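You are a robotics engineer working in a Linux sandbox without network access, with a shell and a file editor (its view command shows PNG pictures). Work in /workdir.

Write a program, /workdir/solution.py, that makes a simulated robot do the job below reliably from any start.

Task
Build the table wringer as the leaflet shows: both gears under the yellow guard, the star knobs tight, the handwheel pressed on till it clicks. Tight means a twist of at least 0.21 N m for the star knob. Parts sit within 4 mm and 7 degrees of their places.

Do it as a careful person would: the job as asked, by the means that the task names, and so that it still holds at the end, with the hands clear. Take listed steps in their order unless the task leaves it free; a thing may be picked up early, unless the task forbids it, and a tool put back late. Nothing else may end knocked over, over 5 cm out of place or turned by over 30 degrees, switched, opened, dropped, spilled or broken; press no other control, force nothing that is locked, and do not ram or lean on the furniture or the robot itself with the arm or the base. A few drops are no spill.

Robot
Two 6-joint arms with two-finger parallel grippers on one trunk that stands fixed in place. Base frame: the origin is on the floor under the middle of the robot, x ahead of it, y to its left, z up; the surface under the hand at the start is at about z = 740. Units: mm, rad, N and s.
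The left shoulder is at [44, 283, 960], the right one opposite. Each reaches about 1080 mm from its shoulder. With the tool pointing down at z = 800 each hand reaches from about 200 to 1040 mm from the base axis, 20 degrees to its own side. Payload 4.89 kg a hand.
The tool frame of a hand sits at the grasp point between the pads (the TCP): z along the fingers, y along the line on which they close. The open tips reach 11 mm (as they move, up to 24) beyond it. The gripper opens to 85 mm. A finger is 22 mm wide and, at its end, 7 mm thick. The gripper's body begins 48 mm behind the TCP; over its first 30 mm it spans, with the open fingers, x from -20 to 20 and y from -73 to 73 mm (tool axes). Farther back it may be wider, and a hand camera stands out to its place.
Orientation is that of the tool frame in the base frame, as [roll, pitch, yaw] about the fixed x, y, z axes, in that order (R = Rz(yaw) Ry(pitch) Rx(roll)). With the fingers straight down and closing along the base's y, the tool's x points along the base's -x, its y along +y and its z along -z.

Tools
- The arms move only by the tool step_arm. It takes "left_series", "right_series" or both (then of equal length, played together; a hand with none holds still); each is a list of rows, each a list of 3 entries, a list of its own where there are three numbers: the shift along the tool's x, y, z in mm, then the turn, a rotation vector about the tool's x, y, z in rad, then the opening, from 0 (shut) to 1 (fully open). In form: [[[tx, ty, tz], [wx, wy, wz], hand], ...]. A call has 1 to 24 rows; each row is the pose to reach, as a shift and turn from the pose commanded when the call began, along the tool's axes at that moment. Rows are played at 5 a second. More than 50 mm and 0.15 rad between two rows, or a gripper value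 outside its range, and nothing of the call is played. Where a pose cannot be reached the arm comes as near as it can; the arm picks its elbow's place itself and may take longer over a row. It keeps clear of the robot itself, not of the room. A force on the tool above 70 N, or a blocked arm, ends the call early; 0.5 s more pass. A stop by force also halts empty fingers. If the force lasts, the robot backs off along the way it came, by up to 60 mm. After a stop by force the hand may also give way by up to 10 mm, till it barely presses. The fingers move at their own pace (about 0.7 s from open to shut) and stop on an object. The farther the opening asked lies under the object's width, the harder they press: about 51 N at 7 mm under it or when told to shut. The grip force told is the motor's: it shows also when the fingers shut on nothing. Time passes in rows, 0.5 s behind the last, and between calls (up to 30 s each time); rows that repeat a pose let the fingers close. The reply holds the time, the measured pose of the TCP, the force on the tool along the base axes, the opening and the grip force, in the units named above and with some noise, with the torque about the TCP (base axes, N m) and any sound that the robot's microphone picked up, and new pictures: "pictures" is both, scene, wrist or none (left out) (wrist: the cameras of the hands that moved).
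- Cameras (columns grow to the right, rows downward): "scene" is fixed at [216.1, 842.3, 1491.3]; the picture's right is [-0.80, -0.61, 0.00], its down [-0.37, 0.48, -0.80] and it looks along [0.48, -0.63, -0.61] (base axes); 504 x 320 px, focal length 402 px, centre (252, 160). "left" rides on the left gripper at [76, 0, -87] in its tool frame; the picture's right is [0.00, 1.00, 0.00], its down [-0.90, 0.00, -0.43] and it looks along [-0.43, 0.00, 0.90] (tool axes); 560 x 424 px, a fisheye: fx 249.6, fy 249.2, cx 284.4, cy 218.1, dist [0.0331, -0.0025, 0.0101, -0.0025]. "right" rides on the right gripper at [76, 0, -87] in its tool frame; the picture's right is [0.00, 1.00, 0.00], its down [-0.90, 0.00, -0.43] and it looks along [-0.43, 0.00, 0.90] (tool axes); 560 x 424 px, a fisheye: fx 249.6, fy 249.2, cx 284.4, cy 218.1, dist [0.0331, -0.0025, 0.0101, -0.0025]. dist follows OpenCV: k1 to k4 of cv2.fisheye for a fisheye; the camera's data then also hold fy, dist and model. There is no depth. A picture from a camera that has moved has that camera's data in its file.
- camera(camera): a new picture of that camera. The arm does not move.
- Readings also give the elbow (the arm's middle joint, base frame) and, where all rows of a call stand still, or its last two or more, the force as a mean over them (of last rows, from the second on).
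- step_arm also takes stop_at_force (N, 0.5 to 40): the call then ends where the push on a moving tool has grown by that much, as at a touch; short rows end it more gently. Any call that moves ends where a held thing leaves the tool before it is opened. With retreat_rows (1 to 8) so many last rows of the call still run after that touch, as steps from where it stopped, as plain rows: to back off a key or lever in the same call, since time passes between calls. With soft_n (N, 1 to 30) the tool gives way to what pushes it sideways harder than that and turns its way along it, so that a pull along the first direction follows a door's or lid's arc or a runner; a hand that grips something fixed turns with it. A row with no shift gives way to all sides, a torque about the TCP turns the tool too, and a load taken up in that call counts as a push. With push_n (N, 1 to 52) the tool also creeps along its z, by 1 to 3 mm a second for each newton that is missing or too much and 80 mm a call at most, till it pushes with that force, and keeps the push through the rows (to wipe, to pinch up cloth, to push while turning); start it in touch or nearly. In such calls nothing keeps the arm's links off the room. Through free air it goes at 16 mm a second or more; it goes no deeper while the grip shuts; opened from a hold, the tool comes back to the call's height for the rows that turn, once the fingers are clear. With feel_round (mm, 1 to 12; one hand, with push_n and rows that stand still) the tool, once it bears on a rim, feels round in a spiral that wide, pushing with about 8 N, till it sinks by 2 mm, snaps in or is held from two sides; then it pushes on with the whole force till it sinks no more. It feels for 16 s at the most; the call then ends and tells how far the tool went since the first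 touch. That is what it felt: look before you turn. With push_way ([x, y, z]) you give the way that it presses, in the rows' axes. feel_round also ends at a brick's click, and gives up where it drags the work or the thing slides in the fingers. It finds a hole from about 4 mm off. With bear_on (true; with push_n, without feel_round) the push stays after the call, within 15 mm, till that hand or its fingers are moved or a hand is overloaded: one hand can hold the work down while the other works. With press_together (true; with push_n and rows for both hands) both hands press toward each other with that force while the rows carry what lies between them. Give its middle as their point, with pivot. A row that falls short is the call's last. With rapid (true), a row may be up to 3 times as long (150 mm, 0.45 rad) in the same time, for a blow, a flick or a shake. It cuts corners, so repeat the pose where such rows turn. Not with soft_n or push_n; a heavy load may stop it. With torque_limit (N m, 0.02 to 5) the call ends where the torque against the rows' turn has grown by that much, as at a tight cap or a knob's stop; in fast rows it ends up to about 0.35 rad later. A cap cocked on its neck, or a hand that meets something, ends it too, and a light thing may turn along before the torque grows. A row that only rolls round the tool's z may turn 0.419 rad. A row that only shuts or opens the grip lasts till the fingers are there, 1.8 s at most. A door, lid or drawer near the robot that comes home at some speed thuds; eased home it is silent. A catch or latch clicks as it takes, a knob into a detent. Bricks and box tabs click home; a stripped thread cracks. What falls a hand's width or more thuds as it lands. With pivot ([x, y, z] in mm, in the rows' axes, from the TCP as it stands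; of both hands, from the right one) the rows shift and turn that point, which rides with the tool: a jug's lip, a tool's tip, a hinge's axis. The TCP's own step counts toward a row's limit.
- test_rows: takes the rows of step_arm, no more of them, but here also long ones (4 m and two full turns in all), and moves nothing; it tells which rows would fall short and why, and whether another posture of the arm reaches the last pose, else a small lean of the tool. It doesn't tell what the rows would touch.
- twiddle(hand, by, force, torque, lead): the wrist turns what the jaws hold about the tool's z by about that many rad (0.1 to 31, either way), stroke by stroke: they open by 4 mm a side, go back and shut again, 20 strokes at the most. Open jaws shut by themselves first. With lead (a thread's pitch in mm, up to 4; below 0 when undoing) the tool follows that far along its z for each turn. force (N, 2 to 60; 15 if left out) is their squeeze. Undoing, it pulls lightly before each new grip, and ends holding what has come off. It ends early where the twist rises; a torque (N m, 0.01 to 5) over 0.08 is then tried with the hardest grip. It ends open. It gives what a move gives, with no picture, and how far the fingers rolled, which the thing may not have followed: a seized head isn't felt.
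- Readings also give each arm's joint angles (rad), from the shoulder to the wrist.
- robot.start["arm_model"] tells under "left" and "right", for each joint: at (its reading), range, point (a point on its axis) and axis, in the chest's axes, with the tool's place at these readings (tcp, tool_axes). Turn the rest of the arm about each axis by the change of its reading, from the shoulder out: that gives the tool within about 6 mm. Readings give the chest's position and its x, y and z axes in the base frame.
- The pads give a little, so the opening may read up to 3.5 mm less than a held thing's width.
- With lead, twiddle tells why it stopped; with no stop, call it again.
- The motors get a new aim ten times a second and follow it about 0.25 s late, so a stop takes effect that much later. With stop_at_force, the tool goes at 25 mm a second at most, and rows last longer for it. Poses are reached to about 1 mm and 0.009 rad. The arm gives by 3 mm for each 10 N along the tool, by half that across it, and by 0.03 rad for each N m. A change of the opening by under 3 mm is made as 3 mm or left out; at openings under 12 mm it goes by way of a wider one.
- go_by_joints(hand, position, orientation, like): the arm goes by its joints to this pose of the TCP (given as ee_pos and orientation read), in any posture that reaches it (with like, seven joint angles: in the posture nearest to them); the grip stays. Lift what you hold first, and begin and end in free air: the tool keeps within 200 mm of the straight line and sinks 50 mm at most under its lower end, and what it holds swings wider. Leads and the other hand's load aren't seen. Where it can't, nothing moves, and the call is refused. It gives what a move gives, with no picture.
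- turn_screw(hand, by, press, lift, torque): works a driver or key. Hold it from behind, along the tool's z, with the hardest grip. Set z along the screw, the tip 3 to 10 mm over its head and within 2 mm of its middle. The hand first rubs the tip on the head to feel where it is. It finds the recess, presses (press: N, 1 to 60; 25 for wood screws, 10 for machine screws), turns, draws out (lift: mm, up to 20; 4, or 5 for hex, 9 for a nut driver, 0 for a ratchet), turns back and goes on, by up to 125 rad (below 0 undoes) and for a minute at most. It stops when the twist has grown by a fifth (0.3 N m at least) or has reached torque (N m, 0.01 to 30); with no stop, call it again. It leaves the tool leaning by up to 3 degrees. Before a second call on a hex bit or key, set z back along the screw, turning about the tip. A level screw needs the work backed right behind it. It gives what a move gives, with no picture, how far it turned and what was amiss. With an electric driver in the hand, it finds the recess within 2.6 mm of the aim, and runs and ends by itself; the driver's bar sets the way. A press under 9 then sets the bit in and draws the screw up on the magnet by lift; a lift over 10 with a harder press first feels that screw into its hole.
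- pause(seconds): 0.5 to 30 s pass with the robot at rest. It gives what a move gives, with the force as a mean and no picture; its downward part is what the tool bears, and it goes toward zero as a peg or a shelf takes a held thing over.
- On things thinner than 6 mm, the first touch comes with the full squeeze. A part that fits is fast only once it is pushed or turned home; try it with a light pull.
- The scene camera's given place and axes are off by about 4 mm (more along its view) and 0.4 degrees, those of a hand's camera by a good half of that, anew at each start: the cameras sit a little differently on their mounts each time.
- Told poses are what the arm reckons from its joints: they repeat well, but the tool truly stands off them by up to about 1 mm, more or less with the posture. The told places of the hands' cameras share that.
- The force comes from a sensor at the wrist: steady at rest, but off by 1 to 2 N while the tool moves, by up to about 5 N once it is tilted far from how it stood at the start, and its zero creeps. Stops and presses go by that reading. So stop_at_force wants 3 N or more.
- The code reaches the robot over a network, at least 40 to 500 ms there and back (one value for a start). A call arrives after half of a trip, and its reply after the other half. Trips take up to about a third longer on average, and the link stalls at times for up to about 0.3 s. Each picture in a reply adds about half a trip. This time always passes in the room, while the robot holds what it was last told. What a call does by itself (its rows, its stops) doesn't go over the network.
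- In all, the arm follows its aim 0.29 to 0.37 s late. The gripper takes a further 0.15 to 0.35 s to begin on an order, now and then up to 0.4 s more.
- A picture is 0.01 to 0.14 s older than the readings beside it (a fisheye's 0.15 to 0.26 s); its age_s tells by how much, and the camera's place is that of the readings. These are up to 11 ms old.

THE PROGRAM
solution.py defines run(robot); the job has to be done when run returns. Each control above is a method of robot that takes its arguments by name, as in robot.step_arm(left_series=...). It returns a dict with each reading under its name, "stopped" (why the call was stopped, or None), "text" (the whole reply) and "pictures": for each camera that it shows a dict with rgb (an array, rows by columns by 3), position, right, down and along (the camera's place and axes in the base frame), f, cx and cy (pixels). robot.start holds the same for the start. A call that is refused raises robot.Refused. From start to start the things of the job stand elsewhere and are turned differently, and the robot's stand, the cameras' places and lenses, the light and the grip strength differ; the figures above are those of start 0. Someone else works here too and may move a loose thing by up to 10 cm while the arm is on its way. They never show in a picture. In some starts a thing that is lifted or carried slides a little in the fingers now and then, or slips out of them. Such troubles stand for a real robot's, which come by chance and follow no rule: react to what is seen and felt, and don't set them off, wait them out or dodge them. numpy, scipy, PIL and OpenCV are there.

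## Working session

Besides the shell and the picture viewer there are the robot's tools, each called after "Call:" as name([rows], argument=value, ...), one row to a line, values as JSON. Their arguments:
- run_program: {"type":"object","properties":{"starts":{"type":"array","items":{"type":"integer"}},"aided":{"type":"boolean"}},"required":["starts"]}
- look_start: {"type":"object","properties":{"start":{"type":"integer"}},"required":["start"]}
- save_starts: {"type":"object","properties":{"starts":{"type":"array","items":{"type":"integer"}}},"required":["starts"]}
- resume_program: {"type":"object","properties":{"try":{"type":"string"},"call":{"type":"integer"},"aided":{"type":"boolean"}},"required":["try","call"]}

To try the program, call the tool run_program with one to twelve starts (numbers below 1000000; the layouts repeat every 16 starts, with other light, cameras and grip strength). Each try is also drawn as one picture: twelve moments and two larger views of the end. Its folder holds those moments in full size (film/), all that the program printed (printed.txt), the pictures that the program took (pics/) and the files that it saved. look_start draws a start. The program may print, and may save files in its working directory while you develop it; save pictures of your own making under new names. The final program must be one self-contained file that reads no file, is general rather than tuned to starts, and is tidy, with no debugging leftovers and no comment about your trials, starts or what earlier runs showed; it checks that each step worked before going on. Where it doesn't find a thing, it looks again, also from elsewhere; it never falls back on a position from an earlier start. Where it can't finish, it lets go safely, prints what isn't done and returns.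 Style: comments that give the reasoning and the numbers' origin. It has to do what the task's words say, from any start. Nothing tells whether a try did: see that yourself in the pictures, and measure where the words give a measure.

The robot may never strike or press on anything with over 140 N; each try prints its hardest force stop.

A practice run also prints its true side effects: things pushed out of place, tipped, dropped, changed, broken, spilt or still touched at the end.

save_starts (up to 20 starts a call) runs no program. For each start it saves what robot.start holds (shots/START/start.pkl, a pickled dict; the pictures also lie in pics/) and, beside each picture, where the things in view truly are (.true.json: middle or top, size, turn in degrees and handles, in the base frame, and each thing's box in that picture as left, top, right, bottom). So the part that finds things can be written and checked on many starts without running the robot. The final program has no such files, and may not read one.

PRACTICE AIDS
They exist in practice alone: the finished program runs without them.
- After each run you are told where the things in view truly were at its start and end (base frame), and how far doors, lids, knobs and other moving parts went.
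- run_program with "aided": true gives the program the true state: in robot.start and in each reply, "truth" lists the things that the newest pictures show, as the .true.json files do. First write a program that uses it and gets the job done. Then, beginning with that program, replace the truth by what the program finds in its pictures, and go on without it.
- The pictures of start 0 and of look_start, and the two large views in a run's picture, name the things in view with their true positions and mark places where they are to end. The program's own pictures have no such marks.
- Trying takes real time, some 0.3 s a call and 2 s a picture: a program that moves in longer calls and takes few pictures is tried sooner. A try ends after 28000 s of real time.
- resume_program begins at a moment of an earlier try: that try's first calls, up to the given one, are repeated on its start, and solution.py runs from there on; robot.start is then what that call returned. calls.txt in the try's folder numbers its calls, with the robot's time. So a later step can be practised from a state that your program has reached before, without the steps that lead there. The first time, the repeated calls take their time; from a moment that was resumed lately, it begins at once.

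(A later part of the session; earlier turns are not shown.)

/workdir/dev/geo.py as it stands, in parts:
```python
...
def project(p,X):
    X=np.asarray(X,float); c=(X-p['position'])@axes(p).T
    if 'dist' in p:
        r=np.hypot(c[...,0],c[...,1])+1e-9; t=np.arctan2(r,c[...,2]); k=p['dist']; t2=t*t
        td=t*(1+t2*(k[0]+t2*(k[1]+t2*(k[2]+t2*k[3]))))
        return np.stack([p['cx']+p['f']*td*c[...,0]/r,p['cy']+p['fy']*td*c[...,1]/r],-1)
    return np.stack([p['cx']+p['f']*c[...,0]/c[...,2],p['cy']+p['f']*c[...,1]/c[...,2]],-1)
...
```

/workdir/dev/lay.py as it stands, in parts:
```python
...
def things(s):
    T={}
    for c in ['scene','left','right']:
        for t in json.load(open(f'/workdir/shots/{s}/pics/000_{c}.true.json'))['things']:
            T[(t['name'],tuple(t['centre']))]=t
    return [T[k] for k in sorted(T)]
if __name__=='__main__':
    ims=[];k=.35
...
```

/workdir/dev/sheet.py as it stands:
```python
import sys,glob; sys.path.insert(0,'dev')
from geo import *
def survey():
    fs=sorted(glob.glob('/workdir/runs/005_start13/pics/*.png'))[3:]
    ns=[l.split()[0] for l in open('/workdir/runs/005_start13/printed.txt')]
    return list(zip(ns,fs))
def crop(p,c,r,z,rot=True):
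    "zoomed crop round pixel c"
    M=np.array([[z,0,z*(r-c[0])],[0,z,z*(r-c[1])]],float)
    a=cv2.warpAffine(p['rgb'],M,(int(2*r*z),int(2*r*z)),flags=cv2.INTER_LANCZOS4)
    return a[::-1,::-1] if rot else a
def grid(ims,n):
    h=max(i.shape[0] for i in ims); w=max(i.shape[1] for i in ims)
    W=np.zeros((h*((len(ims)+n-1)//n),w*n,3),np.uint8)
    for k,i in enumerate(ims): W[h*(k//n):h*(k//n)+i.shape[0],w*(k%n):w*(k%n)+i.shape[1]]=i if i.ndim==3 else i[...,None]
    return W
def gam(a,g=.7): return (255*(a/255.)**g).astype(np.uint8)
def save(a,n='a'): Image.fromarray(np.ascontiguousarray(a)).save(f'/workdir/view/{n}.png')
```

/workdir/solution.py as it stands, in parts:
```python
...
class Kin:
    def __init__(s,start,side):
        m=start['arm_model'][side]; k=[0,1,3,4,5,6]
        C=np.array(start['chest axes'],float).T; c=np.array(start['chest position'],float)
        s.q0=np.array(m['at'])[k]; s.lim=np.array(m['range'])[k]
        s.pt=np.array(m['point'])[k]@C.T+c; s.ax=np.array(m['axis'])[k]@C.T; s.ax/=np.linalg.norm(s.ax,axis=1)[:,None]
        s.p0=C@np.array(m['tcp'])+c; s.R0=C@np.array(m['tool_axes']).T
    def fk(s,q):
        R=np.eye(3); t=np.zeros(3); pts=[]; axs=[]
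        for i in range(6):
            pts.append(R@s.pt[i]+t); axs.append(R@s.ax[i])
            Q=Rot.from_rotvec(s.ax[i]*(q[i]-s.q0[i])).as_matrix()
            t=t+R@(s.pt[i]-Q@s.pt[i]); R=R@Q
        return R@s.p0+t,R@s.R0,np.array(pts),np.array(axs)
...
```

```bash
mkdir -p /workdir/dev/src; cd /workdir/dev/src
cat > 10_base.py <<'E'
"""Builds the table wringer in the order of its leaflet.

Every part has a small solid model.  The hand cameras find a part by its colour
and then fit the model's edges to the picture; the same models keep the arms
clear of things when grips and paths are chosen.  Lengths are mm, angles rad,
poses 4 x 4 matrices in the base frame.
"""
import functools
import itertools

import cv2
import numpy as np
from scipy.spatial.transform import Rotation

TABLE = 740.0  # height of the table top, from the robot's description
X, Y, Z = np.eye(3)
DEG = np.pi / 180


class Trouble(Exception):
    """A step did not work; it may be tried again."""


# ---------------------------------------------------------------- poses

def shift(*way):
    """A pure shift, given as one vector or as three numbers."""
    pose = np.eye(4)
    pose[:3, 3] = np.ravel(way)
    return pose


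def turn(vector):
    """A pure turn, given as a rotation vector."""
    pose = np.eye(4)
    pose[:3, :3] = cv2.Rodrigues(np.array(vector, float))[0]
    return pose


def inv(pose):
    return np.linalg.inv(pose)


def carry(pose, points):
    """Points given in the frame of a pose, in the frame round it."""
    return points @ pose[:3, :3].T + pose[:3, 3]


def twist(pose):
    """A pose as six numbers: its shift and its rotation vector."""
    return np.r_[pose[:3, 3], Rotation.from_matrix(pose[:3, :3]).as_rotvec()]


def untwist(six):
    return shift(six[:3]) @ turn(six[3:])


def about(point, pose):
    """The motion `pose`, with its turn taken about a point."""
    return shift(point) @ pose @ shift(-np.asarray(point))


def on_table(x, y, yaw, height=0.0):
    return shift(x, y, TABLE + height) @ turn(yaw * Z)


def yaw_of(pose):
    return np.arctan2(pose[1, 0], pose[0, 0])


def norm(vectors):
    return np.linalg.norm(vectors, axis=-1)


def between(start, end, step=20.0, angle=0.1):
    """Poses along the straight way from one pose to another, the first left out."""
    way = twist(inv(start) @ end)
    count = int(max(1, np.ceil(norm(way[:3]) / step), np.ceil(norm(way[3:]) / angle)))
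    return np.array([start @ untwist(way * (i + 1) / count) for i in range(count)])


DOWN = turn(np.pi * Y)  # the tool pointing down, its camera toward the robot

E
cat > 20_shapes.py <<'E'

# ---------------------------------------------------------------- solid models

class Prism:
    """An outline drawn out along an axis.

    A solid one must be convex; it hides what lies behind it and is an obstacle.
    The others only add lines to look for: all edges ("lines") or those of one
    end ("low", "high"), as for the mouth of a hole.
    """

    def __init__(self, outline, low, high, axis="z", role="solid"):
        outline = np.array(outline, float)
        after = np.roll(outline, -1, 0)
        if np.sum(outline[:, 0] * after[:, 1] - outline[:, 1] * after[:, 0]) < 0:
            outline = outline[::-1]
        n = len(outline)
        corners = np.vstack([np.c_[outline, np.full(n, end)] for end in (low, high)])
        sides = np.roll(outline, -1, 0) - outline
        normals = np.c_[sides[:, 1], -sides[:, 0], np.zeros(n)] / norm(sides)[:, None]
        self.offsets = np.r_[np.sum(normals * corners[:n], 1), -low, high]
        order = [0, 1, 2] if axis == "z" else [2, 0, 1]
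        self.corners = corners[:, order]
        self.normals = np.vstack([normals, -Z, Z])[:, order]
        self.role = role
        self.edges = []  # two corners and the two faces that meet there
        for i in range(n):
            j = (i + 1) % n
            if role == "low":
                self.edges.append((i, j, n, n))
            elif role == "high":
                self.edges.append((n + i, n + j, n + 1, n + 1))
            else:
                self.edges += [(i, j, i, n), (n + i, n + j, i, n + 1), (j, n + j, i, j)]


def box(xs, ys, zs):
    return Prism([(xs[0], ys[0]), (xs[1], ys[0]), (xs[1], ys[1]), (xs[0], ys[1])], *zs)


def span(half, middle=0.0):
    return middle - half, middle + half


def rod(radius, ends, at=(0, 0), axis="z", role="solid"):
    n = 16 if radius < 7 else 32
    angles = np.arange(n) * 2 * np.pi / n
    return Prism(np.c_[np.cos(angles), np.sin(angles)] * radius + at, *ends, axis, role)


class Shape:
    """A set of prisms, with points along the edges that a camera can see."""

    def __init__(self, prisms, step=2.0):
        self.solids = [p for p in prisms if p.role == "solid"]
        self.boxes = np.array([(p.corners.min(0), p.corners.max(0)) for p in self.solids])
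        self.low, self.high = self.boxes[:, 0].min(0), self.boxes[:, 1].max(0)
        self.middle, self.size = (self.low + self.high) / 2, self.high - self.low
        rows = []
        for prism in prisms:
            for i, j, a, b in prism.edges:
                way = prism.corners[j] - prism.corners[i]
                count = max(1, round(norm(way) / step))
                rows += [(prism.corners[i] + way * (k + 0.5) / count, way / norm(way),
                          prism.normals[a], prism.normals[b],
                          [prism.role != "solid"] * 3) for k in range(count)]
        points, along, first, second, drawn = np.array(rows, float).transpose(1, 0, 2)
        crease = (np.sum(first * second, 1) < 0.85) | np.all(first == second, 1)
        # Where prisms join, an edge lies buried (solid all round it) or in a flat face (half).
        across = np.cross(along, first)
        solid = sum(self.holds(points + 0.3 * (np.cos(a) * first + np.sin(a) * across)).astype(int)
                    for a in (np.arange(8) + 0.5) * np.pi / 4)
        real = (drawn[:, 0] > 0) | ((solid < 8) & ~(crease & (solid == 4)))
        self.points, self.along, self.first, self.second, self.crease = (
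            a[real] for a in (points, along, first, second, crease))

    def holds(self, points):
        return np.any([np.all(points @ p.normals.T < p.offsets, 1) for p in self.solids], 0)

    def hides(self, points, eye):
        """Which of the sight lines from the eye to the points pass through a solid."""
        hidden = np.zeros(len(points), bool)
        for prism in self.solids:
            inner = prism.offsets - 0.15  # so that a solid does not hide its own surface
            a, b = points @ prism.normals.T - inner, prism.normals @ eye - inner
            cut = a / np.where(a == b, 1e-9, a - b)
            enters = np.where((a > 0) & (b <= 0), cut, 0).max(1)
            leaves = np.where((a <= 0) & (b > 0), cut, 1).min(1)
            hidden |= ~np.any((a > 0) & (b > 0), 1) & (enters < leaves)
        return hidden

    def outline(self, eye):
        """Indices of the edge points seen from the eye: creases and the rims of round faces."""
        sight = eye - self.points
        a, b = np.sum(sight * self.first, 1) > 0, np.sum(sight * self.second, 1) > 0
        seen = np.flatnonzero(np.where(self.crease, a | b, a != b))
        return seen[~self.hides(self.points[seen], eye)]

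    @functools.cached_property
    def balls(self):
        """Balls (x, y, z, radius) that together cover the shape's bounding box."""
        counts = np.ceil(self.size / 20).astype(int)
        cell = self.size / counts
        middles = self.low + (np.array(list(np.ndindex(*counts))) + 0.5) * cell
        return np.c_[middles, np.full(len(middles), norm(cell) / 2)]


# The sizes below were measured on the parts by fitting such models to close pictures.
# The frame's origin is on the table midway between the posts; +x is the handwheel's end.
BOTH = (-1, 1)
POST_X, STUD_Y, POST_TOP, STUD_TOP = 115.0, 21.4, 150.0, 175.0
LEG_X, LEG_Y, LEG_TOP = 80.0, 63.0, 72.0
BASE_TOP, SILL = 13.0, 35.5


def frame_shape():
    prisms = [box((-164.5, 134.5), span(79.3), (0, BASE_TOP)),
              box((-157.5, -154.1), span(31.3), (BASE_TOP, 45.4))]  # the pocket's end wall
    for s in BOTH:
        x = s * POST_X
        prisms += [box(span(6.8, x), span(13.2), (BASE_TOP, SILL)),
                   box((-154.1, -122.3), span(1.7, s * 29.6), (BASE_TOP, 45.4))]
        for t in BOTH:
            threaded = s != t
            prisms += [box(span(6.8, x), span(7.8, t * 21), (BASE_TOP, POST_TOP - 0.5)),
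                       rod(3, (POST_TOP - 0.5, STUD_TOP if threaded else 165.5), (x, t * STUD_Y)),
                       Prism([(t * 28.8, BASE_TOP), (t * 54.7, BASE_TOP), (t * 28.8, 59)],
                             *span(3.9, x), "x"),  # gusset
                       rod(6.4, (BASE_TOP, LEG_TOP), (s * LEG_X, t * LEG_Y)),
                       rod(2.45, (LEG_TOP, 83.3), (s * LEG_X, t * LEG_Y))]
    return Shape(prisms)


def bronze_shape():
    prisms = [box(span(8), span(12.3), (0, 12)), box(span(7), span(12.3), (12, 16))]
    for s in BOTH:
        prisms += [box(span(2, s * 10), span(17.7), (0, 12)),
                   Prism([(s * 12.3, 16), (s * 6, 16), (s * 12.3, 20)], *span(7), "x")]
    return Shape(prisms, 1.0)


def black_shape():
    prisms = [box(span(8), span(12.4), (6, 19)), rod(3.9, (19, 28.5))]
    for s in BOTH:
        prisms += [box(span(2, s * 10), span(17.7), (8, 19)),
                   Prism([(s * 12.4, 6), (s * 6, 6), (s * 12.4, 0)], *span(7), "x")]
    return Shape(prisms, 1.0)


def spring_shape():
    return Shape([rod(8.5, (0, 19.5)), rod(4.5, (0, 19.5), role="high")], 1.0)


def knob_shape():
    angles = np.arange(48) * np.pi / 24
    radii = 14.8 + 1.55 * np.cos(6 * angles)
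    core = rod(13, (0, 18.6))
    core.edges = []
    return Shape([Prism(np.c_[np.cos(angles), np.sin(angles)] * radii[:, None], 0, 18.7,
                        role="lines"), core, rod(3, (0, 18.7), role="high")], 1.0)


def roller_shape(shaft):
    """Along x, about its axis: body, collars, journals, neck, gear, and the wheel's shaft."""
    steps = [(18, span(100)), (14.3, span(107.3)), (12.4, span(122)), (4.5, (-133.5, -122)),
             (17.4, (-145, -133.5))] + [(7.5, (122, 133)), (4.3, (133, 150))] * shaft
    return Shape([rod(radius, ends, axis="x") for radius, ends in steps])


def guard_shape():
    """Open below and toward +x."""
    return Shape([box((-12, -10), span(26), (0, 87)), box(span(12), span(26), (87, 89))]
                 + [box((-10, 12), span(1, s * 25), (0, 87)) for s in BOTH])


def pan_shape():
    return Shape([box(span(95), span(28), (0, 1.5))]
                 + [box(span(95), span(0.75, s * 27.25), (1.5, 16)) for s in BOTH]
                 + [box(span(0.75, s * 94.25), span(26.5), (1.5, 16)) for s in BOTH])


def plate_shape(length, width, height, holes):
    return Shape([box(span(length / 2), span(width / 2), (0, height))]
                 + [rod(3.5, (0, height), at, role=end) for at in holes for end in ("low", "high")])


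def wheel_shape():
    """About its axis x; the hub stands out toward -x.  The handle may be anywhere round it."""
    disc = rod(44, span(6.6), axis="x")
    disc.edges = []
    return Shape([rod(44.4, span(6.7), axis="x", role="lines"), disc,
                  rod(35, span(6.7), axis="x", role="low"),
                  rod(35, span(6.7), axis="x", role="high"),
                  rod(12.5, (-14.9, 6.4), axis="x"),
                  rod(5.8, (-14.9, 6.4), axis="x", role="low")])

E
cat > 30_hand.py <<'E'

# ---------------------------------------------------------------- the hand's own shape

FULL_OPENING = 85.0
CAMERA_AT = np.array([76.0, 0.0, -87.0])  # in the tool frame, from the robot's description


def tip_reach(opening):
    """How far the tips stand beyond the TCP: the pads swing on 57 mm links (11 to 24 mm)."""
    return np.sqrt(57.15 ** 2 - (opening / 2 - 5.1) ** 2) - 32.4


def finger_links(opening):
    """The links of the +y finger: both ends (y, z), half thickness and half width along x.

    Measured in pictures that one hand took of the other.
    """
    y, z = opening / 2, tip_reach(opening)
    openings = [0, 24, 60, 85]
    outer = (np.interp(opening, openings, [55, 60, 63, 65]),
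             np.interp(opening, openings, [-63, -71, -80, -87]))
    return [((y + 6.3, z - 6.3), (y + 6.3, z - 38), 6.3, 11),
            ((y + 7.5, z - 45), (13, -78), 7, 19.5),
            ((y + 7.5, z - 45), (y + 25, z - 50), 7, 14),
            ((y + 25, z - 50), outer, 7.5, 14),
            (outer, (33, -85), 8, 8)]


@functools.lru_cache(None)
def hand_balls(opening):
    """Balls (x, y, z, radius) in the tool frame that cover fingers, body and camera."""
    balls = []
    for a, b, radius, width in finger_links(opening):
        count = int(norm(np.subtract(a, b)) / 13) + 2
        for (y, z), s, t in itertools.product(np.linspace(a, b, count), BOTH, BOTH):
            balls.append((s * (width - radius), t * y, z, radius))
    for s, t in itertools.product(BOTH, BOTH):
        balls += [(s * 9, t * 11, -59, 11), (s * 7, t * 28, -84, 14),  # palm
                  (s * 16, t * 16, -116, 17), (-45, s * 6, -101 + t * 9, 13)]  # body, clamp
    balls += [(80, s * 6, -101, 20) for s in BOTH] + [(52, 0, -118, 13)]  # camera on its arm
    balls += [(0, 0, z, 41) for z in range(-140, -280, -27)]
    return np.unique(np.array(balls, float), axis=0)

E
cat > 40_view.py <<'E'

# ---------------------------------------------------------------- pictures

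class View:
    """One picture of a hand's fisheye camera, with what is needed to measure in it."""

    def __init__(self, picture, arm):
        self.arm, self.rgb = arm, np.asarray(picture["rgb"])
        self.told = np.eye(4)
        u, _, v = np.linalg.svd(np.array([picture[k] for k in ("right", "down", "along")]).T)
        self.told[:3, :3], self.told[:3, 3] = u @ v, picture["position"]
        self.tool, self.opening = arm.pose, arm.opening
        self.focal = np.array([picture["f"], picture["fy"]])
        self.centre = np.array([picture["cx"], picture["cy"]])
        self.bend = np.r_[np.array(picture["dist"])[::-1], 1]
        self.smooth = cv2.GaussianBlur(self.rgb.astype(np.float32), (0, 0), 0.7)

    @property
    def pose(self):
        return self.told @ self.arm.mount

    @property
    def eye(self):
        return self.pose[:3, 3]

    def pixels(self, points):
        seen = carry(inv(self.pose), points)
        off = norm(seen[..., :2]) + 1e-9
        angle = np.minimum(np.arctan2(off, seen[..., 2]), 1.5)  # the lens ends well before
        bent = angle * np.polyval(self.bend, angle ** 2)
        return self.centre + self.focal * seen[..., :2] * (bent / off)[..., None]

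    @functools.cached_property
    def clear(self):
        """Mask of the pixels that show the room: inside the lens circle and off the fingers."""
        mask = np.zeros(self.rgb.shape[:2], np.uint8)
        cv2.circle(mask, tuple(self.centre.astype(int).tolist()), int(self.focal[0] * 1.1), 1, -1)
        mask[:4] = mask[-4:] = mask[:, :4] = mask[:, -4:] = 0
        palm = ((0, -60), (0, -90), 14, 20)
        for (a, b, radius, width), s in itertools.product(
                finger_links(self.opening) + [palm, ((15, -62), (30, -90), 13, 20)], BOTH):
            ends = np.linspace(a, b, 4)
            for pair in zip(ends, ends[1:]):
                corners = np.array([(i * width, s * (y + j * radius), z + k * radius)
                                    for y, z in pair for i in BOTH for j in BOTH for k in BOTH])
                hull = cv2.convexHull(self.pixels(carry(self.tool, corners)).astype(np.int32))
                cv2.fillConvexPoly(mask, hull, 0)
        return cv2.erode(mask, np.ones((5, 5), np.uint8)).astype(np.float32)

    def shows(self, points):
        return sample(self.clear, self.pixels(points)) > 0.99

    def edges_near(self, pixels, normals, reach):
        """Offset along each normal of the likeliest edge within reach, and its contrast."""
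        steps = np.arange(-reach - 1, reach + 1.01, 0.5)
        lines = pixels[:, None] + steps[None, :, None] * normals[:, None]
        aside = (normals[:, ::-1] * [1, -1])[:, None]
        colours = sum(sample(self.smooth, lines + k * aside, cv2.INTER_CUBIC) for k in (-1, 0, 1))
        change = (colours[:, 2:] - colours[:, :-2]) / 3
        grey = change.mean(2, keepdims=True)
        # A change of hue counts more than one of brightness, which shadows make too.
        contrast = np.sqrt(grey[..., 0] ** 2 + 3 * np.sum((change - grey) ** 2, 2))
        before, at, after = contrast[:, :-2], contrast[:, 1:-1], contrast[:, 2:]
        steps = steps[2:-2]
        merit = (np.sqrt(np.minimum(at, 40)) * np.exp(-0.85 * (steps / reach) ** 2)
                 * ((at >= after) & (at > before)))
        best = np.arange(len(pixels)), merit.argmax(1)
        before, at, after = before[best], at[best], after[best]
        fine = np.clip((before - after) / np.minimum(before - 2 * at + after, -1e-6), -1, 1)
        return steps[best[1]] + fine / 4, at * (merit[best] > 0)


def sample(image, pixels, how=cv2.INTER_LINEAR):
    """The image's values at an array of pixel places; zero outside it."""
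    if not pixels.size:
        return np.zeros(pixels.shape[:-1] + image.shape[2:], np.float32)
    places = pixels.reshape(len(pixels), -1, 2).astype(np.float32)
    return cv2.remap(image, places, None, how).reshape(pixels.shape[:-1] + image.shape[2:])


def visible_edges(shape, pose, view, screens):
    """Indices of a shape's edge points that a view shows; screens are things that may hide them."""
    seen = shape.outline(carry(inv(pose), view.eye))
    points = carry(pose, shape.points[seen])
    keep = view.shows(points) & (points[:, 2] > TABLE + 0.5)  # shadows blur a foot's edge
    for thing in screens:
        back = inv(thing.pose)
        keep[keep] = ~thing.shape.hides(carry(back, points[keep]), carry(back, view.eye))
    return seen[keep]


def edge_offsets(shape, pose, view, seen, reach):
    """For edge points: place, pixels to the picture's edge, weight, and pixels per mm of shift."""
    points = carry(pose, shape.points[seen])
    pixels = view.pixels(points)
    slopes = (view.pixels(points[:, None] + 0.1 * np.eye(3)) - pixels[:, None]) / 0.1
    along = np.einsum("ni,nij->nj", shape.along[seen] @ pose[:3, :3].T, slopes)
    length = norm(along) + 1e-9
    normals = along[:, ::-1] * [1, -1] / length[:, None]
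    offsets, contrast = view.edges_near(pixels, normals, reach)
    # Faint edges count less, and so do points that crowd into the same pixel.
    share = np.minimum(1, length)
    return (points, offsets, share, np.clip((contrast - 2) / 15, 0, 1),
            np.einsum("nij,nj->ni", slopes, normals))


def fit(shape, pose, views, doubt, reaches=(6, 4, 2.5, 1.5), screens=(), axes=None, mount=False):
    """Moves a shape till its edges lie on those of the pictures.

    `doubt` is how far off the pose may be: three shifts and three turns, along and about
    `axes` (else the base's axes through the shape).  With `mount`, the place of the
    camera on the hand is fitted too.  Gives the pose and the share of edges found.
    """
    if axes is None:
        axes = shift(carry(pose, shape.middle))
    mount_doubt = [2.5] * 3 + [0.005] * 3  # from the robot's description
    scale = np.r_[doubt, mount_doubt] if mount else np.array(doubt, float)
    moved, found = np.zeros(len(scale)), 0.0
    if mount:
        moved[6:] = twist(views[0].arm.mount) / scale[6:]
    start = inv(axes) @ pose
    for number, reach in enumerate(reaches):
        if number % 2 == 0:
            seen = [visible_edges(shape, pose, view, screens) for view in views]
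        rows = []
        for view, indices in zip(views, seen):
            if len(indices) < 5:
                continue
            points, offsets, share, weight, pull = edge_offsets(shape, pose, view, indices, reach)
            columns = []
            for frame, sign in [(axes, 1), (view.pose, -1)][:1 + mount]:
                local = sign * pull @ frame[:3, :3]
                columns += [local, np.cross(carry(inv(frame), points), local)]
            rows.append(np.column_stack([offsets, share, weight] + columns))
        if not rows:
            return pose, 0.0
        rows = np.vstack(rows)
        offsets, share, weight, slopes = rows[:, 0], rows[:, 1], rows[:, 2], rows[:, 3:] * scale
        step = np.zeros(len(scale))
        for _ in range(8):  # least squares, with less and less say for edges that do not fit
            miss = offsets - slopes @ step
            weighted = slopes.T * (0.5 * share * weight / (1 + (4 * miss / reach) ** 2))
            step = np.linalg.solve(weighted @ slopes + np.eye(len(scale)),
                                   weighted @ offsets - moved)
        moved += step
        pose = axes @ untwist(moved[:6] * scale[:6]) @ start
        if mount:
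            views[0].arm.mount = untwist(moved[6:] * scale[6:])
        found = np.average(np.sqrt(weight) * (np.abs(miss) < 1), weights=share + 1e-9)
    return pose, found

E
cat > 50_arm.py <<'E'

# ---------------------------------------------------------------- one arm

class Arm:
    """Readings, kinematics and plain moves of one arm."""

    def __init__(self, robot, side):
        self.robot, self.side = robot, side
        self.mount = np.eye(4)  # correction to the camera's told place
        self.load, self.in_hand = None, None  # the part held, and its pose in the tool frame
        self.read(robot.start)
        self.aim, self.asked = self.pose, FULL_OPENING  # what the arm was last told
        model = robot.start["arm_model"][side]
        points, axes = np.array(model["point"]), np.array(model["axis"])
        self.ranges = np.delete(model["range"], 2, 0)  # the third joint is a fixed one
        self.foot = robot.start["chest position"] + points[0] @ robot.start["chest axes"]
        self.sense = np.sign(axes[0, 2])  # the two arms mirror each other
        flat = points - np.outer(points @ axes[1], axes[1])
        self.upper, self.fore = norm(flat[3] - flat[1]), norm(flat[4] - flat[3])
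        self.wrist = (points[6] - points[5]) @ axes[5] * -self.sense
        self.hand = (model["tcp"] - points[5]) @ np.array(model["tool_axes"][2])
        self.aside = (points[6] - points[0]) @ axes[1]

    def read(self, reply):
        self.pose = shift(reply[self.side + "_ee_pos"])
        self.pose[:3, :3] = Rotation.from_euler("xyz", reply[self.side + "_orientation"]).as_matrix()
        self.force = np.array(reply[self.side + "_contact_force"])
        self.opening = float(np.clip(reply[self.side + "_opening"], 0, FULL_OPENING))
        self.squeeze = reply[self.side + "_gripper_force"]
        if self.load:
            self.load.pose = self.pose @ self.in_hand

    # The shoulder turns an upright plane in which upper arm, forearm and the first wrist
    # link move; the hand stands off that plane by `aside`.  So the joints have a closed form.

    def joints(self, poses):
        """Joint angles for tool poses, elbow up; NaN where the arm cannot take a pose."""
        across, along = poses[..., :3, 0], poses[..., :3, 2]
        centre = poses[..., :3, 3] - self.hand * along - self.foot
        with np.errstate(invalid="ignore"):
            heading = (np.arctan2(centre[..., 1], centre[..., 0])
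                       - np.arcsin(self.aside / norm(centre[..., :2])))
            ahead, left = plane_axes(heading)
            pitch = np.arctan2(-np.sum(along * ahead, -1), -along[..., 2])
            link = ahead * np.cos(pitch)[..., None] - Z * np.sin(pitch)[..., None]
            end = centre - self.wrist * link
            out, up = np.sum(end * ahead, -1), end[..., 2]
            elbow = np.arccos((out ** 2 + up ** 2 - self.upper ** 2 - self.fore ** 2)
                              / (2 * self.upper * self.fore))
            lift = np.arctan2(out, up) - np.arctan2(self.fore * np.sin(elbow),
                                                    self.upper + self.fore * np.cos(elbow))
            lean = np.arcsin(np.sum(along * left, -1))
            roll = np.arctan2(np.sum(across * np.cross(link, along), -1), -np.sum(across * link, -1))
            joints = np.stack([self.sense * heading, lift, elbow, lift + elbow - pitch,
                               np.pi / 2 - self.sense * lean, self.sense * roll], -1)
            # A lean of 90 degrees lines up two wrist joints, where the arm cannot steer.
            good = (np.all((joints > self.ranges[:, 0] + 0.05) & (joints < self.ranges[:, 1] - 0.05), -1)
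                    & (np.abs(lean) < 70 * DEG))
        return np.where(good[..., None], joints, np.nan)

    def skeleton(self, joints):
        """Tool poses for rows of joint angles, and balls that cover the forearm and wrist."""
        q = joints.T[..., None]
        ahead, left = plane_axes(self.sense * joints[:, 0])
        pitch, lean, roll = q[1] + q[2] - q[3], self.sense * (np.pi / 2 - q[4]), self.sense * q[5]
        elbow = self.foot + self.upper * (np.sin(q[1]) * ahead + np.cos(q[1]) * Z)
        end = elbow + self.fore * (np.sin(q[1] + q[2]) * ahead + np.cos(q[1] + q[2]) * Z)
        link = ahead * np.cos(pitch) - Z * np.sin(pitch)
        along = (-Z * np.cos(pitch) - ahead * np.sin(pitch)) * np.cos(lean) + left * np.sin(lean)
        across = -link * np.cos(roll) + np.cross(link, along) * np.sin(roll)
        corner = end + self.aside * left
        centre = corner + self.wrist * link
        poses = np.tile(np.eye(4), (len(joints), 1, 1))
        poses[:, :3] = np.stack([across, np.cross(along, across), along,
                                 centre + self.hand * along], -1)
        outward = -np.sign(self.aside) * left
        middles = np.concatenate([np.linspace(elbow, end, 10), np.linspace(end + 22 * outward, corner, 5),
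                                  np.linspace(corner - 22 * link, centre, 4)]).transpose(1, 0, 2)
        return poses, np.dstack([middles, np.full(middles.shape[:2], 46.0)])  # the links' radius

    def balls(self, joints, opening, loaded=False):
        """Balls over arm and hand, and over what it holds if `loaded`, for rows of joint angles."""
        poses, links = self.skeleton(joints)
        riders = hand_balls(round(opening))
        if loaded and self.load:
            load = self.load.shape.balls
            riders = np.vstack([riders, np.c_[carry(self.in_hand, load[:, :3]), load[:, 3]]])
        middles = riders[:, :3] @ poses[:, :3, :3].transpose(0, 2, 1) + poses[:, None, :3, 3]
        radii = np.broadcast_to(riders[:, 3], middles.shape[:2])
        return np.concatenate([np.dstack([middles, radii]), links], 1)

    def strain(self, poses):
        """How awkward poses are for the arm: 0 is easy, 1 poor, infinity out of reach."""
        joints = self.joints(poses)
        elbow, lean, roll = joints[..., 2], joints[..., 4] - np.pi / 2, joints[..., 5]
        strain = (np.maximum(0, (0.7 - elbow) / 0.4) ** 2  # a straight elbow leaves no room to adjust
                  + np.maximum(0, np.abs(lean) / 0.5 - 1) ** 2 / 2 + (roll / np.pi) ** 4)
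        return np.where((elbow > 0.25) & (np.abs(roll) < 2.85), strain, np.inf)

    def rows(self, poses):
        """Rows for step_arm, which counts from the pose last commanded."""
        back = inv(self.aim)
        return [[six[:3].tolist(), six[3:].tolist(), self.asked / FULL_OPENING]
                for six in (twist(back @ pose) for pose in poses)]

    def after(self, reply, aim):
        """Takes in a reply; says whether the move ran to its end."""
        self.read(reply)
        done = not reply["stopped"] and not any("out of reach" in key for key in reply)
        self.aim = aim if done else self.pose
        return done

    def play(self, poses, **options):
        """Runs through poses, a row each; says whether the last was reached."""
        self.reply = None
        for first in range(0, len(poses), 20):  # 20 rows stay under a half turn
            batch = poses[first:first + 20]
            self.reply = self.robot.step_arm(**{self.side + "_series": self.rows(batch)}, **options)
            if not self.after(self.reply, batch[-1]):
                return False
        return True

    def line(self, pose, step=20.0, **options):
        return self.play(between(self.aim, pose, step), **options)

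    def grip(self, opening):
        self.asked = float(np.clip(opening, 0, FULL_OPENING))
        self.play([self.aim])

    def look(self):
        return View(self.robot.camera(camera=self.side)["pictures"][self.side], self)


def plane_axes(heading):
    """The level directions along and to the left of a heading."""
    cos, sin, zero = np.cos(heading), np.sin(heading), np.zeros_like(heading)
    return np.stack([cos, sin, zero], -1), np.stack([-sin, cos, zero], -1)

E
cd ..; cat > build.sh <<'E'
#!/bin/bash
# usage: build.sh [extra files...]  -> /workdir/solution.py and dev/lib.py
cd /workdir/dev; cat src/*.py > lib.py; cat src/*.py "$@" > ../solution.py; python -m py_compile ../solution.py && wc -l ../solution.py
E
chmod +x build.sh; ./build.sh; cat > t7.py <<'E'
from lib import *
import pickle,time
class R: pass
for s in (0,13):
  r=R(); r.start=pickle.load(open(f'/workdir/shots/{s}/start.pkl','rb'))
  for side in ('left','right'):
    a=Arm(r,side); q=a.joints(a.pose); print(a.foot,a.upper,a.fore,a.wrist,a.hand,a.aside); print(q.round(3),r.start[side+'_joint angles'])
    v=View(r.start['pictures'][side],a); print('told in tool',twist(inv(a.pose)@v.told).round(4))
    from xlib import Kin
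    K=Kin(r.start,side); qq=q+[.2,.3,-.4,.5,.6,-1]; P,RR,_,_=K.fk(qq); T=a.skeleton(qq[None])[0][0]; print(P-T[:3,3],np.abs(RR-T[:3,:3]).max(),np.abs(a.joints(T)-qq).max())
    if s==13:
        c=pickle.load(open('fr.pkl','rb'))[1][side]; print('calibrated',twist(inv(a.pose)@v.told@untwist(np.r_[c[:3],-c[3:]/200])).round(4))
t=time.time(); F=frame_shape(); print(time.time()-t,len(F.points),len(hand_balls(24)))
E
python t7.py
```

```text
611 ../solution.py
[ 60.168 420.076 959.7  ] 425.03700903907145 392.0283789362972 100.05185999999996 242.00348000000002 -134.0058
[0.116 0.082 1.749 1.83  1.57  0.115] [0.115, 0.082, 0.0, 1.749, 1.831, 1.571, 0.115]
told in tool [ 74.9007   1.6183 -86.301   -0.3487  -0.3494   1.5427]
[-0.1474088  -0.26147174 -0.16288324] 0.0003396995706194117 6.661338147750939e-16
[  59.832 -419.924  959.7  ] 424.96746250575376 392.0243594266937 100.02852999999998 242.04389999999998 134.03495999999998
[0.039 0.279 1.626 1.906 1.569 0.04 ] [0.04, 0.279, 0.0, 1.627, 1.906, 1.569, 0.042]
told in tool [ 75.2002   0.219  -87.0998  -0.3471  -0.3498   1.543 ]
[-0.00610933 -0.39501545  0.07727408] 0.00030324182699859037 4.440892098500626e-16
[ 60.268 419.976 960.   ] 425.01646928415505 391.98879962349406 100.03456999999999 242.02125 -134.03091999999998
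[0.146 0.008 1.838 1.846 1.57  0.144] [0.145, 0.009, 0.0, 1.838, 1.847, 1.571, 0.145]
told in tool [ 75.1028   1.6452 -86.3007  -0.3511  -0.349    1.5426]
[-0.12885217 -0.28736402 -0.05739996] 0.0004711770832499518 4.440892098500626e-16
calibrated [ 77.4398   2.2127 -87.7827  -0.3468  -0.3478   1.5451]
[  59.932 -420.024  960.   ] 425.0012756859435 391.952096780408 99.99052999999992 241.97930000000002 134.00939
[-0.06   0.131  1.573  1.703  1.57  -0.058] [-0.059, 0.133, 0.0, 1.573, 1.703, 1.571, -0.058]
told in tool [ 75.3876   0.2156 -87.2246  -0.3501  -0.3495   1.5434]
[ 0.13874024 -0.26695583 -0.05004899] 0.0002775875186601384 2.220446049250313e-16
calibrated [ 76.281   -2.5722 -86.2839  -0.3533  -0.3513   1.5469]
0.08116674423217773 6540 105
```

```bash
cd /workdir/dev/src
cat > 60_parts.py <<'E'

# ---------------------------------------------------------------- the parts

class Grip:
    """A way to hold a part: the tool's pose in the part's frame, and what speaks against it."""

    def __init__(self, pose, width, cost, fits):
        self.pose, self.width, self.cost = pose, width, cost
        self.fits = fits  # whether the part can go into the frame like this


def grips(closing, middle, width, floor, leans=range(-60, 61, 10), cost=0.0, fits=True):
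    """Grips from above on two parallel faces, leaning about the line on which the pads close.

    Such a lean leaves the pads flat on the faces, and adds up to 170 mm of reach.
    The tips go up to 11 mm past `middle`, but no corner of theirs below `floor`.
    """
    found = []
    for lean, side in itertools.product(np.array(leans) * DEG, BOTH):
        along = carry(turn(lean * closing), -Z)
        past = min(11, (middle[2] - floor - 11 * abs(np.sin(lean))) / np.cos(lean))
        pose = shift(middle + along * (past - tip_reach(width)))
        pose[:3, :3] = np.c_[np.cross(side * closing, along), side * closing, along]
        found.append(Grip(pose, width, cost + (lean / (45 * DEG)) ** 2, fits))
    return found


class Kind:
    """What all parts of one sort share."""

    def __init__(self, name, shape, colour, count, axis=Z, order=1, holds=(), rest=0.0):
        self.name, self.shape, self.colour, self.count = name, shape, colour, count
        self.holds = list(holds)
        self.rest = rest  # height of its origin over the table as it is laid out
        self.copies = np.array([turn(axis * 2 * np.pi * i / order) for i in range(order)])


ROUND = 24  # a round part is tried in steps of 15 degrees
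FRAME = Kind("frame", frame_shape(), "green", 1)
BRONZE = Kind("bronze block", bronze_shape(), "bronze", 2, order=2,
              holds=grips(X, (0, 0, 7), 24, 2.5) + grips(Y, (0, 0, 7), 35.4, 2.5, cost=0.5, fits=False))
PAN = Kind("drip pan", pan_shape(), "steel", 1, order=2,
           holds=[grip for x in (0, -20, 20) for grip in grips(Y, (x, 0, 10), 56, 3, cost=abs(x) / 50)])
CREAM, BLUE = (Kind(colour + " roller", roller_shape(colour == "cream"), colour, 1, X, ROUND,
                    grips(Y, (0, 0, 0), 36, -9, [0]), rest=25.5) for colour in ("cream", "blue"))
BLACK = Kind("black block", black_shape(), "black", 2, order=2,
             holds=grips(X, (0, 0, 14), 24, 8.5) + grips(Y, (0, 0, 14), 35.4, 5, cost=0.5, fits=False))
SPRING = Kind("spring", spring_shape(), "red", 2, order=ROUND, holds=grips(Y, (0, 0, 12), 17, 4))
GUARD = Kind("guard", guard_shape(), "yellow", 1,
             holds=grips(Y, (-2, 0, 77), 52, 55)
             + [grip for y in (-17, 17) for grip in grips(X, (0, y, 75), 24, 55, cost=1, fits=False)])
BAR = Kind("top bar", plate_shape(250.5, 57.5, 12, [(s * POST_X, t * STUD_Y) for s in BOTH for t in BOTH]),
           "green", 1, order=2,
           holds=[grip for x in (0, -20, 20) for grip in grips(Y, (x, 0, 7), 57.5, 2.5, cost=abs(x) / 25)])
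KNOB = Kind("star knob", knob_shape(), "black", 2, order=6,  # 29.4 over two pairs of lobes
            holds=grips(Y, (0, 0, 11), 29.4, 4, [0]) + grips(Y, (0, 0, 11), 29.4, 4, fits=False))
BOARD = Kind("feed board", plate_shape(200, 58, 8, [(s * LEG_X, 0) for s in BOTH]), "wood", 2, order=2,
             holds=grips(Y, (0, 0, 4), 58, -4), rest=12.0)
WHEEL = Kind("handwheel", wheel_shape(), "red", 1, X, ROUND, grips(X, (0, 0, 36), 13.4, 25, [0]), rest=53.0)


class Thing:
    """Something that stands in the room."""

    def __init__(self, shape, pose):
        self.shape, self.pose = shape, pose

    @property
    def middle(self):
        return carry(self.pose, self.shape.middle)

    def gaps(self, balls):
        """Distance from each ball to the boxes round this thing's solids."""
        middles = carry(inv(self.pose), balls[..., :3])
        gaps = box_distance(middles, self.shape.low, self.shape.high) - balls[..., 3]
        near = gaps < ROOMY
        boxes = self.shape.boxes
        gaps[near] = box_distance(middles[near][:, None], boxes[:, 0], boxes[:, 1]).min(1) - balls[near][:, 3]
        return gaps


class Part(Thing):
    def __init__(self, kind, pose):
        super().__init__(kind.shape, pose)
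        self.kind = kind
        self.seat = None  # its pose in the frame, once it is built in


def box_distance(points, low, high):
    return norm(np.maximum(0, np.maximum(low - points, points - high)))

E
cat > 70_room.py <<'E'

# ---------------------------------------------------------------- paths and grips

ROOMY = 25.0  # gap kept on the way from place to place
TIGHT = 5.0  # least gap at a grip: the models and the arm are each good to 1 or 2 mm
PLAY = 11.0  # by so much the fingers open beyond a part's width
BACK_OFF = 65.0  # the empty hand comes and goes by this much along its fingers


class Room:
    """The two arms and what stands on the table; plans moves that touch nothing."""

    def __init__(self, robot):
        self.robot = robot
        self.arms = self.left, self.right = Arm(robot, "left"), Arm(robot, "right")
        self.things = []
        self.table_edge = 540.0

    def other(self, arm):
        return self.right if arm is self.left else self.left

    def gaps(self, arm, joints, opening, ignore=(), loaded=False, alone=False):
        """For rows of joint angles, the least gap between the arm and the rest."""
        balls = arm.balls(joints, opening, loaded)
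        over = np.maximum(0, self.table_edge - balls[..., 0]), np.maximum(0, balls[..., 2] - TABLE)
        gaps = np.hypot(*over) - balls[..., 3] + 2
        for thing in self.things:
            if thing is not arm.load and thing not in ignore:
                gaps = np.minimum(gaps, thing.gaps(balls))
        gaps += 3 * (balls[..., 3] < 6.5)  # the pads' place is known best, and they have to come near
        if not alone:
            other = self.other(arm)
            theirs = other.balls(other.joints(other.pose)[None], other.opening)[0]
            for ball in theirs[theirs[:, 3] > 7]:
                gaps = np.minimum(gaps, norm(balls[..., :3] - ball[:3]) - balls[..., 3] - ball[3] - 15)
        return gaps.min(1)

    def route(self, arm, goal):
        """Tool poses along a free way to the goal, or None.

        The joints move evenly, so the wrist never winds up.  Where something is in the way,
        the arm first lifts from the shoulder, which raises the hand without turning it.
        """
        ends = arm.joints(np.array([arm.aim, goal]))
        if np.isnan(ends).any():
            return None
        opening = max(arm.opening, arm.asked)
        end_gaps = self.gaps(arm, ends, opening, loaded=True)
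        lever = np.array([900, 900, 650, 350, 300, 120])  # mm of travel for a radian of each joint
        lifts = sorted(itertools.product([0, 0.05, 0.1, 0.17, 0.26, 0.38], repeat=2), key=sum)
        for pair in lifts:
            high = ends - np.outer(pair, [0, 1, 0, 1, 0, 0])
            corners = [ends[0], high[0], high[1], ends[1]]
            joints = np.vstack([np.linspace(a, b, int(norm((b - a) * lever) / 15) + 2)
                                for a, b in zip(corners, corners[1:])])
            poses = arm.skeleton(joints)[0]
            # Near its ends the way may be as narrow as they are.
            away = norm(poses[:, None, :3, 3] - poses[[0, -1], :3, 3])
            need = np.minimum(ROOMY, (end_gaps - 2 + 0.2 * away).min(1))
            if np.all(self.gaps(arm, joints, opening, loaded=True) >= need):
                return thinned(np.vstack([poses[:-1], [goal]]), 35 if arm.load else 45)
        return None

    def travel(self, arm, goal):
        way = self.route(arm, goal)
        if way is None:
            raise Trouble(f"no free way for the {arm.side} arm")
        if not arm.play(way):
            raise Trouble(f"the {arm.side} arm was stopped on its way: {arm.reply['stopped']}")

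    def crowding(self, arm, tool, width, rise, ignore):
        """Cost of gripping or letting go at a pose: loaded straight above it, empty behind it."""
        loaded = arm.joints(np.array([shift(Z * h) @ tool for h in np.linspace(0, rise, 2 + int(rise / 20))]))
        empty = arm.joints(np.array([tool @ shift(-Z * d) for d in np.linspace(0, BACK_OFF, 5)]))
        if not np.all(np.vstack([loaded, empty])[:, 2] > 0.2):  # a nearly straight elbow, or NaN
            return np.inf
        gap = min(self.gaps(arm, loaded, width, ignore, alone=True).min(),
                  self.gaps(arm, empty, width + PLAY, ignore, alone=True).min())
        return np.inf if gap < TIGHT else 4 * max(0, 1 - gap / 15) ** 2

    def choose(self, part, goals, prices, rise, arms=None, fitting=True):
        """The best way to take a part to one of the goals in one grip, or None.

        Gives its cost, the arm, the grip, the part's pose as the grip sees it, and the goal.
        """
        holds = [grip for grip in part.kind.holds if grip.fits or not fitting]
        tools, own = np.array([grip.pose for grip in holds]), np.array([grip.cost for grip in holds])
        starts, best = part.pose @ part.kind.copies, None
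        for arm in arms or self.arms:
            ends = starts[:, None] @ tools, goals[:, None] @ tools

            @functools.lru_cache(None)
            def crowding(end, index, hold):
                return self.crowding(arm, ends[end][index, hold], holds[hold].width,
                                     (LIFT, rise)[end], [part])

            taking, leaving = (arm.strain(end) + upright_cost(end) for end in ends)
            leaving = leaving + np.asarray(prices)[:, None] + own
            # The reach alone gives a lower bound; gaps take longer and are only tried for the best.
            bounds = taking[:, None] + leaving
            for flat in np.argsort(bounds, None)[:20000]:
                start, goal, hold = np.unravel_index(flat, bounds.shape)
                cost = bounds[start, goal, hold]
                if cost >= (best[0] if best else np.inf):
                    break
                cost += crowding(0, start, hold)
                if cost < np.inf:
                    cost += crowding(1, goal, hold)
                if cost < (best[0] if best else np.inf):
                    best = cost, arm, holds[hold], starts[start], goals[goal]
        return best


LIFT = 40.0  # lifts a part out of its stand and over its low neighbours


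def upright_cost(tools):
    return 0.5 * (1 + tools[..., 2, 2])


def thinned(poses, step):
    """As few of the poses as keep the rows within step_arm's limits (50 mm, 0.15 rad)."""
    kept, last = [], poses[0]
    for pose, following in zip(poses, poses[1:]):
        way = twist(inv(last) @ following)
        if norm(way[:3]) > step or norm(way[3:]) > 0.135:
            kept += list(between(last, pose, step, 0.135))
            last = pose
    return np.array(kept + list(between(last, poses[-1], step, 0.135)))

E
cd ..; ./build.sh; cat > t8.py <<'E'
from lib import *
import pickle,time
from lay import things
class R: pass
NAMES={'black pressure block':BLACK,'drip pan':PAN,'star knob':KNOB,'red spring':SPRING,'yellow gear guard':GUARD,'blue roller':BLUE,'bronze bearing block':BRONZE,'top bar':BAR,'feed board':BOARD,'cream roller':CREAM,'wringer frame':FRAME}
def from_truth(t):
    k=NAMES[t['name']]; yaw=t['yaw']*DEG-(np.pi/2 if 'roller' in t['name'] else 0)
    P=on_table(*t['centre'][:2],yaw,k.rest); return Part(k,P@shift(-k.shape.middle*[1,1,0]))
def load(s):
    r=R(); r.start=pickle.load(open(f'/workdir/shots/{s}/start.pkl','rb')); room=Room(r)
    room.things=[from_truth(t) for t in things(s)]; return room
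if __name__=='__main__':
  for s in range(16):
    room=load(s); F=[t for t in room.things if t.kind is FRAME][0]
    steps=[(BRONZE,shift(-115,0,SILL),130),(BRONZE,shift(115,0,SILL),130),(PAN,shift(0,0,13),50),(CREAM,shift(0,0,64),140),(BLUE,shift(0,0,100.5),100),(BLACK,shift(-115,0,109),60),(BLACK,shift(115,0,109),60),(SPRING,shift(-115,0,128),40),(SPRING,shift(115,0,128),40),(GUARD,shift(-141,0,35),100),(BAR,shift(0,0,150),40)]
    out=[]; t0=time.time()
    for k,seat,rise in steps:
        ps=[p for p in room.things if p.kind is k and p.seat is None]
        drops=[0,3,20,35,50,66] if k is BRONZE else [0,3]
        goals=np.array([F.pose@shift(Z*d)@seat@c for d in drops for c in k.copies]); pr=np.repeat(drops,len(k.copies))/40
        res=[(room.choose(p,goals,pr,rise),p) for p in ps]; ok=[x for x in res if x[0]]
        if ok:
            b,p=min(ok,key=lambda x:x[0][0]); T=b[4]@b[2].pose
            out.append(f"{k.name[:4]}:{b[1].side[0]}{b[0]:.1f}/{np.degrees(np.arccos(-T[2,2])):.0f}"+(f"d{b[4][2,3]-TABLE-SILL:.0f}" if k is BRONZE else ''))
        else: p=ps[0]; out.append(k.name[:4]+':---')
        p.seat=seat; p.pose=F.pose@seat
    print(s,F.pose[:2,3].round(),round(yaw_of(F.pose)/DEG),' '.join(out),f'{time.time()-t0:.0f}s',flush=True)
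E
python t8.py
```

```text
832 ../solution.py
0 [873.  24.] -100 bron:l4.0/50d20 bron:l4.2/20d66 drip:l1.4/10 crea:r0.2/30 blue:r0.6/15 blac:l1.5/20 blac:l1.5/20 spri:l1.6/10 spri:l2.0/20 guar:l1.0/30 top :l1.3/30 6s
1 [949.  72.] -84 bron:l4.0/10d66 bron:l4.0/50d20 drip:--- crea:l0.2/30 blue:--- blac:l1.9/30 blac:r1.7/30 spri:l1.6/10 spri:l3.2/40 guar:l0.6/20 top :l1.7/40 5s
2 [861. -60.] 85 bron:l4.5/30d66 bron:l4.3/10d66 drip:l2.7/20 crea:r0.2/0 blue:r0.2/0 blac:r1.5/20 blac:r1.6/20 spri:r1.6/0 spri:l1.6/10 guar:r0.8/30 top :l1.3/30 9s
3 [919.  -8.] -107 bron:l4.0/20d66 bron:l4.4/50d20 drip:--- crea:r0.1/30 blue:l1.4/15 blac:l4.5/40 blac:r2.4/20 spri:l1.9/20 spri:l2.5/30 guar:--- top :--- 5s
4 [893.  16.] -99 bron:l4.0/10d66 bron:l4.3/30d66 drip:--- crea:l0.1/15 blue:l0.6/15 blac:r2.6/40 blac:r1.6/20 spri:l1.6/10 spri:r2.0/20 guar:l0.7/20 top :l1.8/30 7s
5 [987. -81.] -99 bron:l4.8/40d66 bron:r4.2/20d66 drip:--- crea:r0.2/30 blue:--- blac:l2.1/40 blac:r1.5/20 spri:l3.1/40 spri:r3.9/40 guar:--- top :--- 3s
6 [931.  -9.] -77 bron:l4.0/10d66 bron:r4.3/30d66 drip:--- crea:l0.2/30 blue:--- blac:r1.7/30 blac:r1.5/20 spri:l1.6/10 spri:--- guar:l0.5/20 top :l1.5/40 4s
7 [868. -40.] 87 bron:l4.0/50d20 bron:l4.0/10d66 drip:l2.0/10 crea:l0.2/15 blue:r0.7/15 blac:r1.5/20 blac:l1.5/20 spri:r1.6/0 spri:l1.6/10 guar:--- top :l1.2/30 8s
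8 [ 961. -140.] -85 bron:l4.4/50d20 bron:--- drip:--- crea:r0.2/30 blue:r0.6/15 blac:r1.7/30 blac:r1.5/20 spri:r2.4/20 spri:--- guar:l2.6/50 top :--- 3s
9 [ 854. -122.] -94 bron:l4.0/50d20 bron:--- drip:--- crea:r0.1/0 blue:r0.1/0 blac:r1.5/20 blac:r1.5/20 spri:l1.6/10 spri:r2.5/30 guar:l0.6/20 top :l1.7/40 6s
10 [882. -92.] -78 bron:l4.0/10d66 bron:r5.1/30d66 drip:--- crea:l0.2/30 blue:r0.3/0 blac:r1.5/20 blac:r1.5/20 spri:l1.6/10 spri:r2.0/20 guar:--- top :l1.2/30 7s
11 [903.  67.] -104 bron:l4.0/50d20 bron:l4.0/50d20 drip:l1.8/10 crea:l0.2/15 blue:l0.6/15 blac:l1.5/20 blac:r1.5/20 spri:l1.6/10 spri:l2.0/20 guar:--- top :--- 5s
12 [ 891. -125.] -83 bron:l4.0/20d66 bron:--- drip:--- crea:r0.2/0 blue:r0.2/0 blac:r1.5/20 blac:r1.5/20 spri:r1.8/10 spri:r2.0/20 guar:l2.6/50 top :l1.8/40 7s
13 [852. -39.] -87 bron:l4.0/10d66 bron:--- drip:l2.1/10 crea:l0.2/15 blue:r0.1/0 blac:r1.5/20 blac:r1.6/20 spri:l1.6/10 spri:r1.6/0 guar:l0.5/20 top :l0.9/20 9s
14 [866. -50.] 98 bron:r4.2/20d66 bron:l4.0/10d66 drip:l1.8/20 crea:r0.2/15 blue:r0.3/0 blac:r1.5/20 blac:r1.5/20 spri:r1.6/0 spri:l1.6/10 guar:r1.6/40 top :l1.0/20 9s
15 [848.  -3.] -91 bron:l4.5/20d66 bron:--- drip:l1.3/10 crea:l0.1/15 blue:r0.5/15 blac:l1.5/20 blac:r1.5/20 spri:l1.6/10 spri:l2.2/20 guar:--- top :l0.9/20 7s
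```

```bash
cd /workdir/dev; cat > t6.py <<'E'
from sheet import *
S=survey(); ims=[]
for n,f in S:
    if n in('board','wheel','shaft'):
        p=load(f); c={'board':[920,-340,750],'wheel':[699,-267,785],'shaft':[690,-135,765]}[n]
        r={'board':160,'wheel':100,'shaft':50}[n]
        ims.append(gam(crop(p,project(p,c),r,190/r)))
save(grid(ims,5),'a')
E
python t6.py
```

```text
(no output)
```

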